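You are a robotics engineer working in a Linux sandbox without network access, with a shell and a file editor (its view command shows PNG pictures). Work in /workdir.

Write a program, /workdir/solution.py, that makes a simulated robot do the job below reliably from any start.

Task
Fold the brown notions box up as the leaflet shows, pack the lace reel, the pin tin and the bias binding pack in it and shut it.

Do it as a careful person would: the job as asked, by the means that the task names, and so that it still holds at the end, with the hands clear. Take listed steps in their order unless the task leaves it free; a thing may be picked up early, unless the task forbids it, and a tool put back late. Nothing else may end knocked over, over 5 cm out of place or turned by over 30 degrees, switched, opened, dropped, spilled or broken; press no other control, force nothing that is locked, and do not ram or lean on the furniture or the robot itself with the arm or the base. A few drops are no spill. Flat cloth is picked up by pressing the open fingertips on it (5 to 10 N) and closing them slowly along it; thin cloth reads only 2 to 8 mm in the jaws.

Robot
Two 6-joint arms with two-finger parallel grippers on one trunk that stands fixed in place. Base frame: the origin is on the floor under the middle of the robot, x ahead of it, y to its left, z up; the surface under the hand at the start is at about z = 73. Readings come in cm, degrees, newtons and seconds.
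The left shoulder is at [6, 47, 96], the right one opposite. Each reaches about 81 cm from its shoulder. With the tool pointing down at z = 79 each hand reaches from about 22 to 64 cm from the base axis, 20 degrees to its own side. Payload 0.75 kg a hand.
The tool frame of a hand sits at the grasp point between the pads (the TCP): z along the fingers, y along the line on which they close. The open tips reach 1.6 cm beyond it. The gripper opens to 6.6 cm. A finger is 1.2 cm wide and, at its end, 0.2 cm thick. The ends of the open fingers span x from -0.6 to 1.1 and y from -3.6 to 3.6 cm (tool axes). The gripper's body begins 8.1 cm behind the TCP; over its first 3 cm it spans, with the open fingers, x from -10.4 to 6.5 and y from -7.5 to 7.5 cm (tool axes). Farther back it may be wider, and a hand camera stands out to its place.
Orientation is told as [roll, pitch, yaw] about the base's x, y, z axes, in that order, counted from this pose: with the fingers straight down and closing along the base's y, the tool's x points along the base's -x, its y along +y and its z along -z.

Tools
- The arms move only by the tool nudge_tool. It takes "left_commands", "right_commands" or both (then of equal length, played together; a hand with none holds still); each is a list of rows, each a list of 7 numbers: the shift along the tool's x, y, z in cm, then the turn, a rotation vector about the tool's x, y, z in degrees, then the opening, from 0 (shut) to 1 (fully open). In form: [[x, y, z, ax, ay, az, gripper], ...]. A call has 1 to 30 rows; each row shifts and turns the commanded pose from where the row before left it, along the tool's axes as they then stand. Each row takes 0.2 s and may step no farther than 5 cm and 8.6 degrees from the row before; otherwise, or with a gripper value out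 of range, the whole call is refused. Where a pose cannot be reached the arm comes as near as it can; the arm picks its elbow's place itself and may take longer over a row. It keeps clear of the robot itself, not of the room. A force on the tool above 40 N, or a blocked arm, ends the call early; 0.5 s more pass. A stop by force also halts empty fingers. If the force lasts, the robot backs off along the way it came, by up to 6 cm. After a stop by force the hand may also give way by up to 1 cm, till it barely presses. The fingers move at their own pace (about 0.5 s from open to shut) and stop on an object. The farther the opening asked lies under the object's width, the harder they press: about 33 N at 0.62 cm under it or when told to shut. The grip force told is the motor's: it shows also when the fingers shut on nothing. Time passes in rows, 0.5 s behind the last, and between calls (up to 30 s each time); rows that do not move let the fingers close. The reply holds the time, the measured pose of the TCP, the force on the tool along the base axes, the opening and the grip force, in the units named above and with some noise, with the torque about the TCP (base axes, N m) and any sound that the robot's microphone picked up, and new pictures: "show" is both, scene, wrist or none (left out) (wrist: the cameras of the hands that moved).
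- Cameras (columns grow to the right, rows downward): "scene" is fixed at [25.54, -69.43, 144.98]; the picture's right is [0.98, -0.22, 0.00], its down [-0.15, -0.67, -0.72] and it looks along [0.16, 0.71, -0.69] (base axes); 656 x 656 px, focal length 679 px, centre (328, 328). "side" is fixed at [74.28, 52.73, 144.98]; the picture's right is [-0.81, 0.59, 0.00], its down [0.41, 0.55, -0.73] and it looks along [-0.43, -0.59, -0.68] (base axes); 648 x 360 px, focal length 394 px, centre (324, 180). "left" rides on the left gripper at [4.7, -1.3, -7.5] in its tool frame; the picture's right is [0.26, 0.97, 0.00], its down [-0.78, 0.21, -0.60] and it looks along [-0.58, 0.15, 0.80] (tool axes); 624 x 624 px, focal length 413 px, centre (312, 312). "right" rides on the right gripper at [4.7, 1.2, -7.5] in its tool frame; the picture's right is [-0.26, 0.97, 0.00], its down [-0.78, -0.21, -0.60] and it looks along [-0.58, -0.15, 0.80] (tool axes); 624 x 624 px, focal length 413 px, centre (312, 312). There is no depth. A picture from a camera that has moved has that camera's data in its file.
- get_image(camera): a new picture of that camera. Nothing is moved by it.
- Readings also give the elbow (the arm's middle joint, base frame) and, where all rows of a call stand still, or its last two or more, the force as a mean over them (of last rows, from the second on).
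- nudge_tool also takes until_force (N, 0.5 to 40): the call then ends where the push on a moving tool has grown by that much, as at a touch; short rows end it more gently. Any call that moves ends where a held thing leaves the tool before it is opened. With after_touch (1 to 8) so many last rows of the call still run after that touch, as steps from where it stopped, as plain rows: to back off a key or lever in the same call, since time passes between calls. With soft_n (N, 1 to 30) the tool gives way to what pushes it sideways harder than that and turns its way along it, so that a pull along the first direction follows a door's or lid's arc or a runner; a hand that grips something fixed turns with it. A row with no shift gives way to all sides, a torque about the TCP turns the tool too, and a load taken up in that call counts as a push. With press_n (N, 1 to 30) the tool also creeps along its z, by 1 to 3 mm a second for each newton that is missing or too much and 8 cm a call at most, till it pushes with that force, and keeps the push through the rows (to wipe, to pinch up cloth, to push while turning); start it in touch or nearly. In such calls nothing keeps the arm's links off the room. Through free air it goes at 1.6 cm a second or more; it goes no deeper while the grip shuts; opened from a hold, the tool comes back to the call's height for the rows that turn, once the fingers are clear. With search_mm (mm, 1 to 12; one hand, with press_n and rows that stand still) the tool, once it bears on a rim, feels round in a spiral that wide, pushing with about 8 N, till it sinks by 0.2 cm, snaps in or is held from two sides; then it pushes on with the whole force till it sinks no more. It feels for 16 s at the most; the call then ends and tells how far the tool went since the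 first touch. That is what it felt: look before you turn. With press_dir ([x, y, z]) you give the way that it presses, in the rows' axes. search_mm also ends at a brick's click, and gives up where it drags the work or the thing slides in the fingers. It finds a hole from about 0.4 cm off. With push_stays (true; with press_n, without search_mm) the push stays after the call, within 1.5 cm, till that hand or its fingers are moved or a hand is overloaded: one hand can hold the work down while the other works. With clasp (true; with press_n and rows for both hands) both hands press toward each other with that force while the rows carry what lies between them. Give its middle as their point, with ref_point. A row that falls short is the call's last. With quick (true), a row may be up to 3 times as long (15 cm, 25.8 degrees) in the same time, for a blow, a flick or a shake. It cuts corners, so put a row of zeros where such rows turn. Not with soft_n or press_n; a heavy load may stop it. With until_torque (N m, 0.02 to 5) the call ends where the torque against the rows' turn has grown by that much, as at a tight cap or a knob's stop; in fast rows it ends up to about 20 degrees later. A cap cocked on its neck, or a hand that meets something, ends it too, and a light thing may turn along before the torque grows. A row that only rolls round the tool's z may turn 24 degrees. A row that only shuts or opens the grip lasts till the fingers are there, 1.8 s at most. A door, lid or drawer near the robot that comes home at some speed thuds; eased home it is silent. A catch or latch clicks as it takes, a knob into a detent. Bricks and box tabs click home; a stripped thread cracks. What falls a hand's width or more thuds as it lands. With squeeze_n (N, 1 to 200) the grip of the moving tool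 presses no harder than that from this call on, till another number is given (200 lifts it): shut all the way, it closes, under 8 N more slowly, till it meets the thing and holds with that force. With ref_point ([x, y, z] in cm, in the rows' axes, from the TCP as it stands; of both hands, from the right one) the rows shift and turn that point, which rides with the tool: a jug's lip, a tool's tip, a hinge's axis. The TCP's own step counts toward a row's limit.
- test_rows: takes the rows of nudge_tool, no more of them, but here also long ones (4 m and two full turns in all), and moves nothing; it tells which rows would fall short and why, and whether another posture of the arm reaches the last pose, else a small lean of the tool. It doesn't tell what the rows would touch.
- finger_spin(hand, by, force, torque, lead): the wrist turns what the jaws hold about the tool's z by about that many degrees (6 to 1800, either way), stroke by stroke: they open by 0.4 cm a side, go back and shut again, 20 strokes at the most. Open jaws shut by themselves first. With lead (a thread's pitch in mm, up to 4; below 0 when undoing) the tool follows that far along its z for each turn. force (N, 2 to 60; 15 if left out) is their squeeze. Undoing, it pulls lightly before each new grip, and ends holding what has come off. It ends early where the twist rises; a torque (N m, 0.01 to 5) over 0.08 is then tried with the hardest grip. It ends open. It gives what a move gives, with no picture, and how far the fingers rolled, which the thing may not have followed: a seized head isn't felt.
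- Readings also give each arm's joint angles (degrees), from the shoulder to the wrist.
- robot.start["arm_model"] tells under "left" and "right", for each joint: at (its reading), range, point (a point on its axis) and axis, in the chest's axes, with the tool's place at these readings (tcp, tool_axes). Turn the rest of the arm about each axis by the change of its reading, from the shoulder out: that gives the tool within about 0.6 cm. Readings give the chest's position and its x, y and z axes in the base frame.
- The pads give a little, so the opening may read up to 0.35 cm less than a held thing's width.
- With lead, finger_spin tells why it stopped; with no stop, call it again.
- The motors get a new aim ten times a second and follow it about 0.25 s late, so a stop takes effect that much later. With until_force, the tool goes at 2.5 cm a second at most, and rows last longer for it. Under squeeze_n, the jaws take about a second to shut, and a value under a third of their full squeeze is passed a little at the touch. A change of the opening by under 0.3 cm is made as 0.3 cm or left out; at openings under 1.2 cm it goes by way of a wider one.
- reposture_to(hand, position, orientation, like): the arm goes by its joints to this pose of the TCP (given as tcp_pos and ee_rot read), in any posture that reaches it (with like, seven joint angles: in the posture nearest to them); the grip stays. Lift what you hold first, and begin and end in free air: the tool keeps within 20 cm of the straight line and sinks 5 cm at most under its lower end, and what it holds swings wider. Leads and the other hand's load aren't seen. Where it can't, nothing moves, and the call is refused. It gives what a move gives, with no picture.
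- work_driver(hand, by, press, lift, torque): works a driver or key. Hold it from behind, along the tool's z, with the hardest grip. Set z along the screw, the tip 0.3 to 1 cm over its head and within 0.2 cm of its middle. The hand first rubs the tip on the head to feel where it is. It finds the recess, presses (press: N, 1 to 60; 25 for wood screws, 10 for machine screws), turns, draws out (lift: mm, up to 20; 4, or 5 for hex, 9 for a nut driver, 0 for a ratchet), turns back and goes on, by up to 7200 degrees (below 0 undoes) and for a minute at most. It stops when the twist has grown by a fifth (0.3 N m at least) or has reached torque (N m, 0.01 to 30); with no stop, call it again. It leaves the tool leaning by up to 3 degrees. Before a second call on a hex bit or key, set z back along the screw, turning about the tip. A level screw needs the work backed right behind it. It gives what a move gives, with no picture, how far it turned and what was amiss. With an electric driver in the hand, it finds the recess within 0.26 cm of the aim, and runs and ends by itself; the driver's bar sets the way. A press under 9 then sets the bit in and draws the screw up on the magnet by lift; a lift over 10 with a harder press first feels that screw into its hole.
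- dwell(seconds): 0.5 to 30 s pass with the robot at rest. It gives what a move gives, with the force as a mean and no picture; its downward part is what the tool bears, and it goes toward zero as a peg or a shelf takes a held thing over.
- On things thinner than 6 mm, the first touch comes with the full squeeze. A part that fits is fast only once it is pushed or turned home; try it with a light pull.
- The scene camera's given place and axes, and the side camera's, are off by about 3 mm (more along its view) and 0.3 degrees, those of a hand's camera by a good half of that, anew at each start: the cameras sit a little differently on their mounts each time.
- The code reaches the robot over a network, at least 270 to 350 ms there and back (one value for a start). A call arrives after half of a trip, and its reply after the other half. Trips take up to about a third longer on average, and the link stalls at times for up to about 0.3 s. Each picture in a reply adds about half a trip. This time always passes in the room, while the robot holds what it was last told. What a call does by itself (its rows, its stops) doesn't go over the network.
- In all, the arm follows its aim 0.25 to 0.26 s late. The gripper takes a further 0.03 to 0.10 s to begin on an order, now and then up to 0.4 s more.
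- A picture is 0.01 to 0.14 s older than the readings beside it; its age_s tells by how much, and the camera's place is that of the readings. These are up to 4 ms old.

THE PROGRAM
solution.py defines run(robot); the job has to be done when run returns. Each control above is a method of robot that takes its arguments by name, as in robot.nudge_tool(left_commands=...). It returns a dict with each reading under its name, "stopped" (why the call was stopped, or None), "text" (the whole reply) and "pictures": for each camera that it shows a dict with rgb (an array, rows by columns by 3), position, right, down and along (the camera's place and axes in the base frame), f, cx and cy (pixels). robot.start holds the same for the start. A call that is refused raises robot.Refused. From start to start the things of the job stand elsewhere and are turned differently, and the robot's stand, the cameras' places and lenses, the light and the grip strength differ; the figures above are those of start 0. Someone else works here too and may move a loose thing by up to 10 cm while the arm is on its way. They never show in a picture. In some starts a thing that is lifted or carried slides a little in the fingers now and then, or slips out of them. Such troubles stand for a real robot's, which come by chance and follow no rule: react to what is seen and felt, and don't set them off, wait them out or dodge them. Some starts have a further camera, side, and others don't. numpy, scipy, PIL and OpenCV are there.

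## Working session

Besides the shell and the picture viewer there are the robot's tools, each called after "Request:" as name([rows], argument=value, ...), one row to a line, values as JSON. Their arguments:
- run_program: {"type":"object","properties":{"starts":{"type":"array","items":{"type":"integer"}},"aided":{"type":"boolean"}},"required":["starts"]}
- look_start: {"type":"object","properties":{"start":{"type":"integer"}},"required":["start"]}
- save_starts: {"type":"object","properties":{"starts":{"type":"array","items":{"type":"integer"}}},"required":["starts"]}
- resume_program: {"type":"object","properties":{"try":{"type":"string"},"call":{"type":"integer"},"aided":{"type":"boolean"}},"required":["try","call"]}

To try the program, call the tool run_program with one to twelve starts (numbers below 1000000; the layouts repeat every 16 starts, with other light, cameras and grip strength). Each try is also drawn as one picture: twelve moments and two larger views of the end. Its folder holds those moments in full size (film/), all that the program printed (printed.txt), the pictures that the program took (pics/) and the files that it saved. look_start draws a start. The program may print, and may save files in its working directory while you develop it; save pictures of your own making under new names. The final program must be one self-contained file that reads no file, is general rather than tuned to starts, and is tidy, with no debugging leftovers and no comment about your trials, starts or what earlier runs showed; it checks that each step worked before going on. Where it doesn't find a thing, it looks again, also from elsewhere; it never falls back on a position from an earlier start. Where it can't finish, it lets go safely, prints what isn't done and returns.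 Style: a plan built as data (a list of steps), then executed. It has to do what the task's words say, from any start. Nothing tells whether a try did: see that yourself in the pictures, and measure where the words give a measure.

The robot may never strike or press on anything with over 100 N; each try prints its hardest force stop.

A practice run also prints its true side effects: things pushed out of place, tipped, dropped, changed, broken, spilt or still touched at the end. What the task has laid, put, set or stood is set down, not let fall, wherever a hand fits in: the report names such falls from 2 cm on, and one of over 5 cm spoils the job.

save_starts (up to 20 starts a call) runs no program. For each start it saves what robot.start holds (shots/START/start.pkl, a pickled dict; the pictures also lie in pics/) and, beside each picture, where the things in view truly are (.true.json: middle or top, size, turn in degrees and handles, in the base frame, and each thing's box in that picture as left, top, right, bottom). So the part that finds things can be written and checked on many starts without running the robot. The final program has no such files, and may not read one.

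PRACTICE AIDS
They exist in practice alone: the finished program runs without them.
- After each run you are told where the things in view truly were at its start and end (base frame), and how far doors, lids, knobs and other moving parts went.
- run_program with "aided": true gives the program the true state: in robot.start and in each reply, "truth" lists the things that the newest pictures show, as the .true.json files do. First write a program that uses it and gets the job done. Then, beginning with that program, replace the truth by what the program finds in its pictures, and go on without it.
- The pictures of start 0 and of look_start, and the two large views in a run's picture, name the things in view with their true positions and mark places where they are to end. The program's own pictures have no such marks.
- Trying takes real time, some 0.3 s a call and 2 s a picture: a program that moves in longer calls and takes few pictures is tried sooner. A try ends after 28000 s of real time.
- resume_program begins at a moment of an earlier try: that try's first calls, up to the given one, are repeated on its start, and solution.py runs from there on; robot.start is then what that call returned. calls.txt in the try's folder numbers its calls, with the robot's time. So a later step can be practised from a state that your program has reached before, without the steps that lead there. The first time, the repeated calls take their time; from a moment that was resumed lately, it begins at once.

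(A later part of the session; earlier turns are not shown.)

```bash
cd /workdir; ls; ls src dev; wc -l src/*.py dev/*.py
```

```text
build.sh
dev
lib.py
lib0.py
mk.sh
pics
plot.py
runs
sheet.py
shots
solution.py
src
start0
tmp
dev:
an1.py
an2.py
an3.py
an4.py
back.py
base.py
box.py
e1.py
e10.py
e11.py
e12.py
e13.py
e14.py
e15.py
e16.py
e17.py
e18.py
e19.py
e2.py
e20.py
e21.py
e22.py
e23.py
e24.py
e25.py
e26.py
e27.py
e28.py
e29.py
e3.py
e30.py
e31.py
e32.py
e33.py
e34.py
e35.py
e36.py
e37.py
e38.py
e39.py
e4.py
e40.py
e41.py
e42.py
e5.py
e6.py
e7.py
e8.py
e9.py
fit0.py
fitlib.py
h1.py
kin.py
mot.py
ops.py
r1.py
t1.py

src:
00_head.py
10_arm.py
20_box.py
30_vision.py
35_calib.py
50_job.py
dev_log.py
    72 src/00_head.py
   311 src/10_arm.py
   127 src/20_box.py
   265 src/30_vision.py
    27 src/35_calib.py
    65 src/50_job.py
    27 src/dev_log.py
    30 dev/an1.py
    25 dev/an2.py
    61 dev/an3.py
    11 dev/an4.py
    72 dev/back.py
    63 dev/base.py
    15 dev/box.py
    29 dev/e1.py
    23 dev/e10.py
    33 dev/e11.py
    19 dev/e12.py
     7 dev/e13.py
     3 dev/e14.py
    20 dev/e15.py
    21 dev/e16.py
    12 dev/e17.py
    13 dev/e18.py
    22 dev/e19.py
    27 dev/e2.py
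     3 dev/e20.py
     3 dev/e21.py
    20 dev/e22.py
     9 dev/e23.py
    16 dev/e24.py
    24 dev/e25.py
    22 dev/e26.py
    36 dev/e27.py
    38 dev/e28.py
    38 dev/e29.py
    18 dev/e3.py
     9 dev/e30.py
     9 dev/e31.py
     5 dev/e32.py
     4 dev/e33.py
     4 dev/e34.py
     5 dev/e35.py
     4 dev/e36.py
     7 dev/e37.py
    11 dev/e38.py
     7 dev/e39.py
    24 dev/e4.py
    32 dev/e40.py
    31 dev/e41.py
    33 dev/e42.py
    10 dev/e5.py
    18 dev/e6.py
    27 dev/e7.py
    14 dev/e8.py
    17 dev/e9.py
    52 dev/fit0.py
    38 dev/fitlib.py
     8 dev/h1.py
    35 dev/kin.py
    87 dev/mot.py
   176 dev/ops.py
     6 dev/r1.py
    21 dev/t1.py
  2321 total
```

```bash
cd /workdir; cat build.sh; cat src/00_head.py src/10_arm.py
```

```text
#!/bin/bash
# build.sh [extra dev files] -> solution.py ; lib.py is the same without extras
cd /workdir; cat src/[0-9]*.py > lib.py; cat lib.py "$@" > solution.py; python3 -c "import ast;ast.parse(open('solution.py').read())"
"""Fold the notions box, pack the lace reel, the pin tin and the bias binding pack, and shut it.

The job is the list PLAN at the end of the file. Every step looks at the box with a hand camera,
acts, looks again to check the result, and is repeated if the check fails.

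Units are cm, degrees and newtons. The box has its own frame: u across, v from the front wall
toward the lid, z up from the middle of the floor card. Points of a panel are given as they lie in
the flat blank.
"""
import itertools
from collections import namedtuple
from functools import cached_property

import cv2
import numpy as np
from scipy.spatial import cKDTree
from scipy.spatial.transform import Rotation


class Trouble(Exception):
    """A step did not come out as it should."""


# ---------------------------------------------------------------------------------- geometry

X, Y, UP = np.eye(3)
TABLE = 73.0


def unit(vector):
    return np.asarray(vector, float) / np.linalg.norm(vector)


def cos(angle):
    return np.cos(np.radians(angle))


def sin(angle):
    return np.sin(np.radians(angle))


def atan(y, x):
    return np.degrees(np.arctan2(y, x))


def wrap(angle):
    return (angle + 180) % 360 - 180


def turn(vector):
    """The rotation matrix of a rotation vector."""
    return cv2.Rodrigues(np.radians(np.asarray(vector, float)))[0]


def turn_of(matrix):
    """The rotation vector of a rotation matrix."""
    return Rotation.from_matrix(matrix).as_rotvec(degrees=True)


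def heading(angle):
    return np.array([cos(angle), sin(angle), 0.0])


def grid(*axes):
    """All combinations of the given values, one to a row."""
    return np.stack(np.meshgrid(*axes, indexing="ij"), -1).reshape(-1, len(axes))


def span(half, step):
    """Values from -half to half, zero among them."""
    count = int(half / step)
    return np.arange(-count, count + 1) * step


# ---------------------------------------------------------------------------------- the arms

TIP = 1.6  # from the TCP to the fingertips
OPEN = 6.6
TOOL = 19.97  # from the wrist to the TCP
UPPER_ARM = np.array([5.955, 0, 30])
FOREARM = 30.0
LOWEST = np.array([-175, -104, 20, -175, -105, -175])
HIGHEST = np.array([175, 70, 178, 175, 126, 175])
GIVE = np.array([0.87, 0.26, 0.2, 0.69, 0.33, 8.0])  # degrees that each joint yields to a N m
ERROR_SPREAD = np.r_[[1.5] * 6, [0.2] * 3, [0.2] * 3]  # joint zeros, camera shift, camera turn
FINGERS_DOWN = np.diag([-1.0, 1.0, -1.0])


class Aim(namedtuple("Aim", "position axes width load")):
    """A true pose for the tool, an opening, and the force and torque that the tool will meet there."""

    def shifted(self, shift):
        return self._replace(position=self.position + shift)

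    def raised(self, height):
        return self.shifted(height * UP).free()

    def opened(self, width):
        return self._replace(width=width)

    def free(self):
        return self._replace(load=np.zeros(6))

    def against(self, force, point=None):
        lever = TIP * self.axes[:, 2] if point is None else point - self.position
        return self._replace(load=np.r_[force, np.cross(lever, force)])


def tool_axes(pointing, closing):
    pointing = unit(pointing)
    closing = unit(closing - pointing * (closing @ pointing))
    return np.column_stack([np.cross(closing, pointing), closing, pointing])


def fingertip(point, axes, width=0.0, finger=0, corner=0.0, force=(0, 0, 0)):
    """The aim that brings one fingertip (finger -1 or 1), or the middle between both, to a point."""
    position = point - axes @ [corner, finger * width / 2, TIP]
    return Aim(position, axes, width, None).against(np.asarray(force, float), point)


def low_corner(axes, down=-UP):
    """Where along the tool's x a fingertip first touches a surface that lies in the given direction."""
    return 0.6 * np.clip(axes[:, 0] @ down / 0.05, -1, 1)


class Arm:
    """Kinematics and motion of one arm. Its joints are soft and their zeros are off, so every command
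    is corrected for the calibrated zeros, for gravity, for friction and for the expected load."""

    def __init__(self, link, name, side):
        self.link, self.name, self.side = link, name, side
        model = link.readings["arm_model"][name]
        self.shoulder = np.round(link.readings["chest position"], 1) + model["point"][1]
        self.signs = np.array([-side, 1, 1, -side, 1, -side])
        self.errors = np.zeros(12)
        self.opening = min(self.width, OPEN)
        self.steady = self.stale = False
        self.adopt()

    def reading(self, name):
        return self.link.readings[f"{self.name}_{name}"]

    @property
    def width(self):
        return self.reading("width")

    def read_pose(self):
        axes = Rotation.from_euler("xyz", self.reading("ee_rot"), degrees=True).as_matrix() @ FINGERS_DOWN
        return np.array(self.reading("tcp_pos")), axes

    def adopt(self):
        """Take the present pose as the target."""
        self.target, self.command = self.joints(), self.read_pose()
        self.friction, self.load, self.drifted = np.zeros(6), np.zeros(6), True

    def chain(self, joints):
        waist = turn(UP * joints[0])
        upper = waist @ turn(Y * joints[1])
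        elbow = self.shoulder + upper @ UPPER_ARM
        fore = upper @ turn(Y * joints[2])
        wrist = elbow + FOREARM * fore[:, 2]
        rolled = fore @ turn(UP * joints[3])
        tool = rolled @ turn(Y * joints[4]) @ turn(UP * joints[5])
        pivots = np.array([self.shoulder, self.shoulder, elbow, elbow, wrist, wrist])
        axes = np.array([UP, waist[:, 1], waist[:, 1], fore[:, 2], rolled[:, 1], tool[:, 2]])
        return wrist + TOOL * tool[:, 2], tool, pivots, axes

    def forward(self, joints):
        return self.chain(joints)[:2]

    def jacobian(self, joints):
        position, _, pivots, axes = self.chain(joints)
        return np.vstack([np.cross(axes, position - pivots).T, axes.T])

    def stretch(self, aim):
        return np.linalg.norm(aim.position - TOOL * aim.axes[:, 2] - self.shoulder)

    def inverse(self, position, axes, near=None):
        """True joint angles for a pose, or None where it is out of reach."""
        wrist = position - TOOL * axes[:, 2] - self.shoulder
        upper, offset = np.linalg.norm(UPPER_ARM), atan(UPPER_ARM[0], UPPER_ARM[2])
        bend = (wrist @ wrist - upper ** 2 - FOREARM ** 2) / (2 * upper * FOREARM)
        if abs(bend) > 1:
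            return None
        bend = np.degrees(np.arccos(bend))
        waist = atan(wrist[1], wrist[0])
        lift = atan(np.hypot(*wrist[:2]), wrist[2]) - atan(FOREARM * sin(bend), upper + FOREARM * cos(bend)) - offset
        rest = (turn(UP * waist) @ turn(Y * (lift + bend + offset))).T @ axes
        joints = np.array([waist, lift, bend + offset, atan(rest[1, 2], rest[0, 2]),
                           atan(np.hypot(rest[0, 2], rest[1, 2]), rest[2, 2]), atan(rest[2, 1], -rest[2, 0])])
        flipped = wrap(joints * [1, 1, 1, 1, -1, 1] + [0, 0, 0, 180, 0, 180])
        if near is not None and np.abs(flipped - near).sum() < np.abs(joints - near).sum():
            joints = flipped
        return joints if (joints > LOWEST + 1).all() and (joints < HIGHEST - 1).all() else None

    def reaches(self, aims, stretch=57.5):
        """Whether the arm can pass through these aims with some play left in every joint."""
        path = [self.inverse(aim.position, aim.axes) for aim in aims]
        if any(joints is None for joints in path) or max(map(self.stretch, aims)) > stretch:
            return False
        path = np.array(path)
        return bool((path[:, 3:] > [-120, 12, -165]).all() and (path[:, 3:] < [120, 120, 165]).all()
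                    and (np.abs(np.diff(path, axis=0)) < 120).all())

    def joints(self):
        """The joint readings, sharpened by the finer reading of the tool's pose."""
        joints = np.array(self.reading("joint angles"), float)[[0, 1, 3, 4, 5, 6]] * self.signs
        position, axes = self.forward(joints)
        read_position, read_axes = self.read_pose()
        slope = np.vstack([self.jacobian(joints) * np.r_[[np.radians(2.5)] * 3, 1, 1, 1][:, None], np.eye(6)])
        misfit = np.r_[2.5 * (read_position - position), turn_of(read_axes @ axes.T), np.zeros(6)]
        return joints + np.linalg.lstsq(slope, misfit, rcond=None)[0]

    def pose(self):
        """Where the tool truly is."""
        return Aim(*self.forward(self.joints() + self.errors[:6]), self.width, np.zeros(6))

    def aim(self):
        """Where the tool is meant to be."""
        return Aim(*self.forward(self.target + self.errors[:6]), self.opening, self.load)

    def solve(self, position, axes, near=None):
        joints = self.inverse(position, axes, None if near is None else near + self.errors[:6])
        if joints is None:
            raise Trouble(f"the {self.name} hand cannot reach {np.round(position)}")
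        return joints - self.errors[:6]

    def ordered_pose(self):
        """The pose to command so that the arm comes to rest at its target."""
        _, tool, pivots, axes = self.chain(self.target)
        masses = ((0.8, (pivots[1] + pivots[2]) / 2), (0.7, (pivots[2] + pivots[4]) / 2),
                  (0.9, pivots[4] + 7 * tool[:, 2]))
        shoulder, elbow = (sum(np.cross(centre - pivots[joint], -0.0981 * mass * UP) @ axes[joint]
                               for mass, centre in masses[joint - 1:]) for joint in (1, 2))
        sag = np.array([0, 0.145 * shoulder, 0.11 * elbow, 0, 0, 0])
        sticking = self.friction * [0.12, 0.35 + 0.055 * abs(shoulder), 0.3, 0.15, 0.2, 0.15]
        yielding = GIVE * (self.jacobian(self.target).T @ self.load) / 100
        return self.forward(self.target - sag + sticking - yielding)

    def advance(self, joints, opening, load):
        if not self.steady:
            self.friction = np.clip(self.friction + (joints - self.target) / 0.12, -1, 1)
        self.target, self.opening, self.load = joints, opening, load
        return (*self.ordered_pose(), opening)

    def row_to(self, position, axes, opening):
        """The row that takes the command to a pose, or as far toward it as a row may go."""
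        old_position, old_axes = self.command
        shift, spin = old_axes.T @ (position - old_position), turn_of(old_axes.T @ axes)
        share = 1 / max(1, np.linalg.norm(shift) / 4.9, np.linalg.norm(spin) / 8.5)
        self.command = old_position + old_axes @ shift * share, old_axes @ turn(spin * share)
        return [*map(float, np.r_[shift, spin] * share), float(np.clip(opening / OPEN, 0, 1))]

    def rows_needed(self, aim, step, spin):
        start = self.aim()
        return max(1, np.linalg.norm(aim.position - start.position) / step,
                   np.linalg.norm(turn_of(start.axes.T @ aim.axes)) / spin,
                   np.linalg.norm((aim.load - start.load)[:3]) / 5)

    def glide(self, aim, count):
        """Commands for a straight move to an aim."""
        start = self.aim()
        spin = turn_of(start.axes.T @ aim.axes)
        return [self.advance(self.solve(start.position + share * (aim.position - start.position),
                                        start.axes @ turn(share * spin), self.target),
                             aim.width, start.load + share * (aim.load - start.load))
                for share in np.arange(1, count + 1) / count]

    def go(self, *aims, **options):
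        return self.link.move({self: aims}, **options)

    def press(self, force, *aims, way=-UP, **options):
        """Go through the aims while the tool bears with a force."""
        direction = [float(x) for x in aims[len(aims) // 2].axes.T @ way]
        self.drifted = True
        return self.go(*aims, press_n=float(force), press_dir=direction, **options)

    def settle(self):
        """Set the command afresh, in free air, after it has crept or been reset."""
        self.steady, self.load, self.friction = False, np.zeros(6), np.sign(self.target - self.joints())
        position, axes = self.ordered_pose()
        angles = Rotation.from_matrix(axes @ FINGERS_DOWN).as_euler("xyz", degrees=True)
        self.link.call("reposture_to", hand=self.name, position=position.tolist(), orientation=angles.tolist(),
                       like=np.insert(self.target * self.signs, 2, 0).tolist())
        self.command, self.drifted = (position, axes), False

    def rise(self, height):
        """Lift the fingertips straight up to a height."""
        aim = self.aim()
        self.steady = False
        lift = height - (aim.position + TIP * aim.axes[:, 2])[2]
        if lift > 0.3:
            self.go(aim.free(), self.within_reach(aim.raised(lift)), step=3)
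        if self.drifted:
            self.settle()

    def within_reach(self, aim):
        """The aim, drawn in toward the shoulder as far as the arm needs."""
        inward = unit((self.shoulder - aim.position) * [1, 1, 0])
        while self.stretch(aim) > 59.3 and (self.shoulder - aim.position) @ inward > 10:
            aim = aim.shifted(0.5 * inward)
        return aim

    def travel(self, aim, height=82.0, **options):
        """Rise, swing over by the joints with the fingertips above a height, and come down to the aim."""
        self.rise(height)
        above = self.within_reach(aim.raised(max(0, height - (aim.position + TIP * aim.axes[:, 2])[2])))
        start, goal = self.target, self.solve(above.position, above.axes)
        count = int(max(self.rows_needed(above, 4, 7), np.abs(goal - start).max() / 6)) + 1
        path = []
        for share in np.arange(1, count + 1) / count:
            position, axes = self.forward(start + share * (goal - start) + self.errors[:6])
            lack = max(0, height - (position + TIP * axes[:, 2])[2])
            path.append(self.within_reach(Aim(position + lack * UP, axes, aim.width, np.zeros(6))))
        if np.linalg.norm(above.position - aim.position) > 0.01:
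            path.append(aim.free())
        self.go(*path, step=4.5, spin=8, **options)

    def picture(self):
        return View(self.link.call("get_image", camera=self.name)["pictures"][self.name], self)


class Link:
    """The robot with its two arms and its latest readings."""

    def __init__(self, robot):
        self.robot, self.readings, self.sounds = robot, dict(robot.start), ""
        self.arms = [Arm(self, "left", 1), Arm(self, "right", -1)]

    def call(self, control, **arguments):
        try:
            reply = getattr(self.robot, control)(**arguments)
        except self.robot.Refused as refusal:
            for arm in self.arms:
                arm.drifted = True
            raise Trouble(f"{control} was refused: {refusal}") from refusal
        self.readings.update(reply)
        self.sounds += reply.get("heard") or ""
        return reply

    def fixed_views(self):
        names = [name for name in self.robot.start["pictures"] if name not in ("left", "right")]
        return [View(self.call("get_image", camera=name)["pictures"][name]) for name in names]

    def move(self, ways, step=2.5, spin=5.0, **options):
        """Take one or both arms through their aims, in step with each other."""
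        commands = {arm: [] for arm in ways}
        try:
            for index in range(max(map(len, ways.values()))):
                aims = {arm: way[min(index, len(way) - 1)] for arm, way in ways.items()}
                count = int(np.ceil(max(arm.rows_needed(aim, step, spin) for arm, aim in aims.items()) - 1e-3))
                for arm, aim in aims.items():
                    commands[arm] += arm.glide(aim, count)
        except Trouble:
            for arm in ways:
                arm.target, arm.load, arm.drifted = arm.joints(), np.zeros(6), True
            raise
        done, total = 0, len(next(iter(commands.values())))
        while done < total:
            self.restore([arm for arm in self.arms if arm not in ways])
            reply = self.call("nudge_tool", **options, **{
                f"{arm.name}_commands": [arm.row_to(*command) for command in planned[done:done + 30]]
                for arm, planned in commands.items()})
            stopped = reply["stopped"] or ""
            if stopped:
                for arm in self.arms:
                    arm.command, arm.drifted, arm.stale = arm.read_pose(), True, arm not in ways
            if "left the tool" in stopped:
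                done += int(stopped.split("row ")[1].split()[0])
            elif stopped or "out of reach" in reply["text"]:
                for arm in ways:
                    arm.adopt()
                raise Trouble(stopped or "an arm fell short of its aim")
            else:
                done += 30

    def restore(self, arms):
        """A stop resets both commands; give an idle arm its own back, so that it goes on holding."""
        for arm in arms:
            if arm.stale:
                arm.stale = False
                command = (*arm.ordered_pose(), arm.opening)
                self.call("nudge_tool", **{f"{arm.name}_commands": [arm.row_to(*command) for _ in range(2)]})
```

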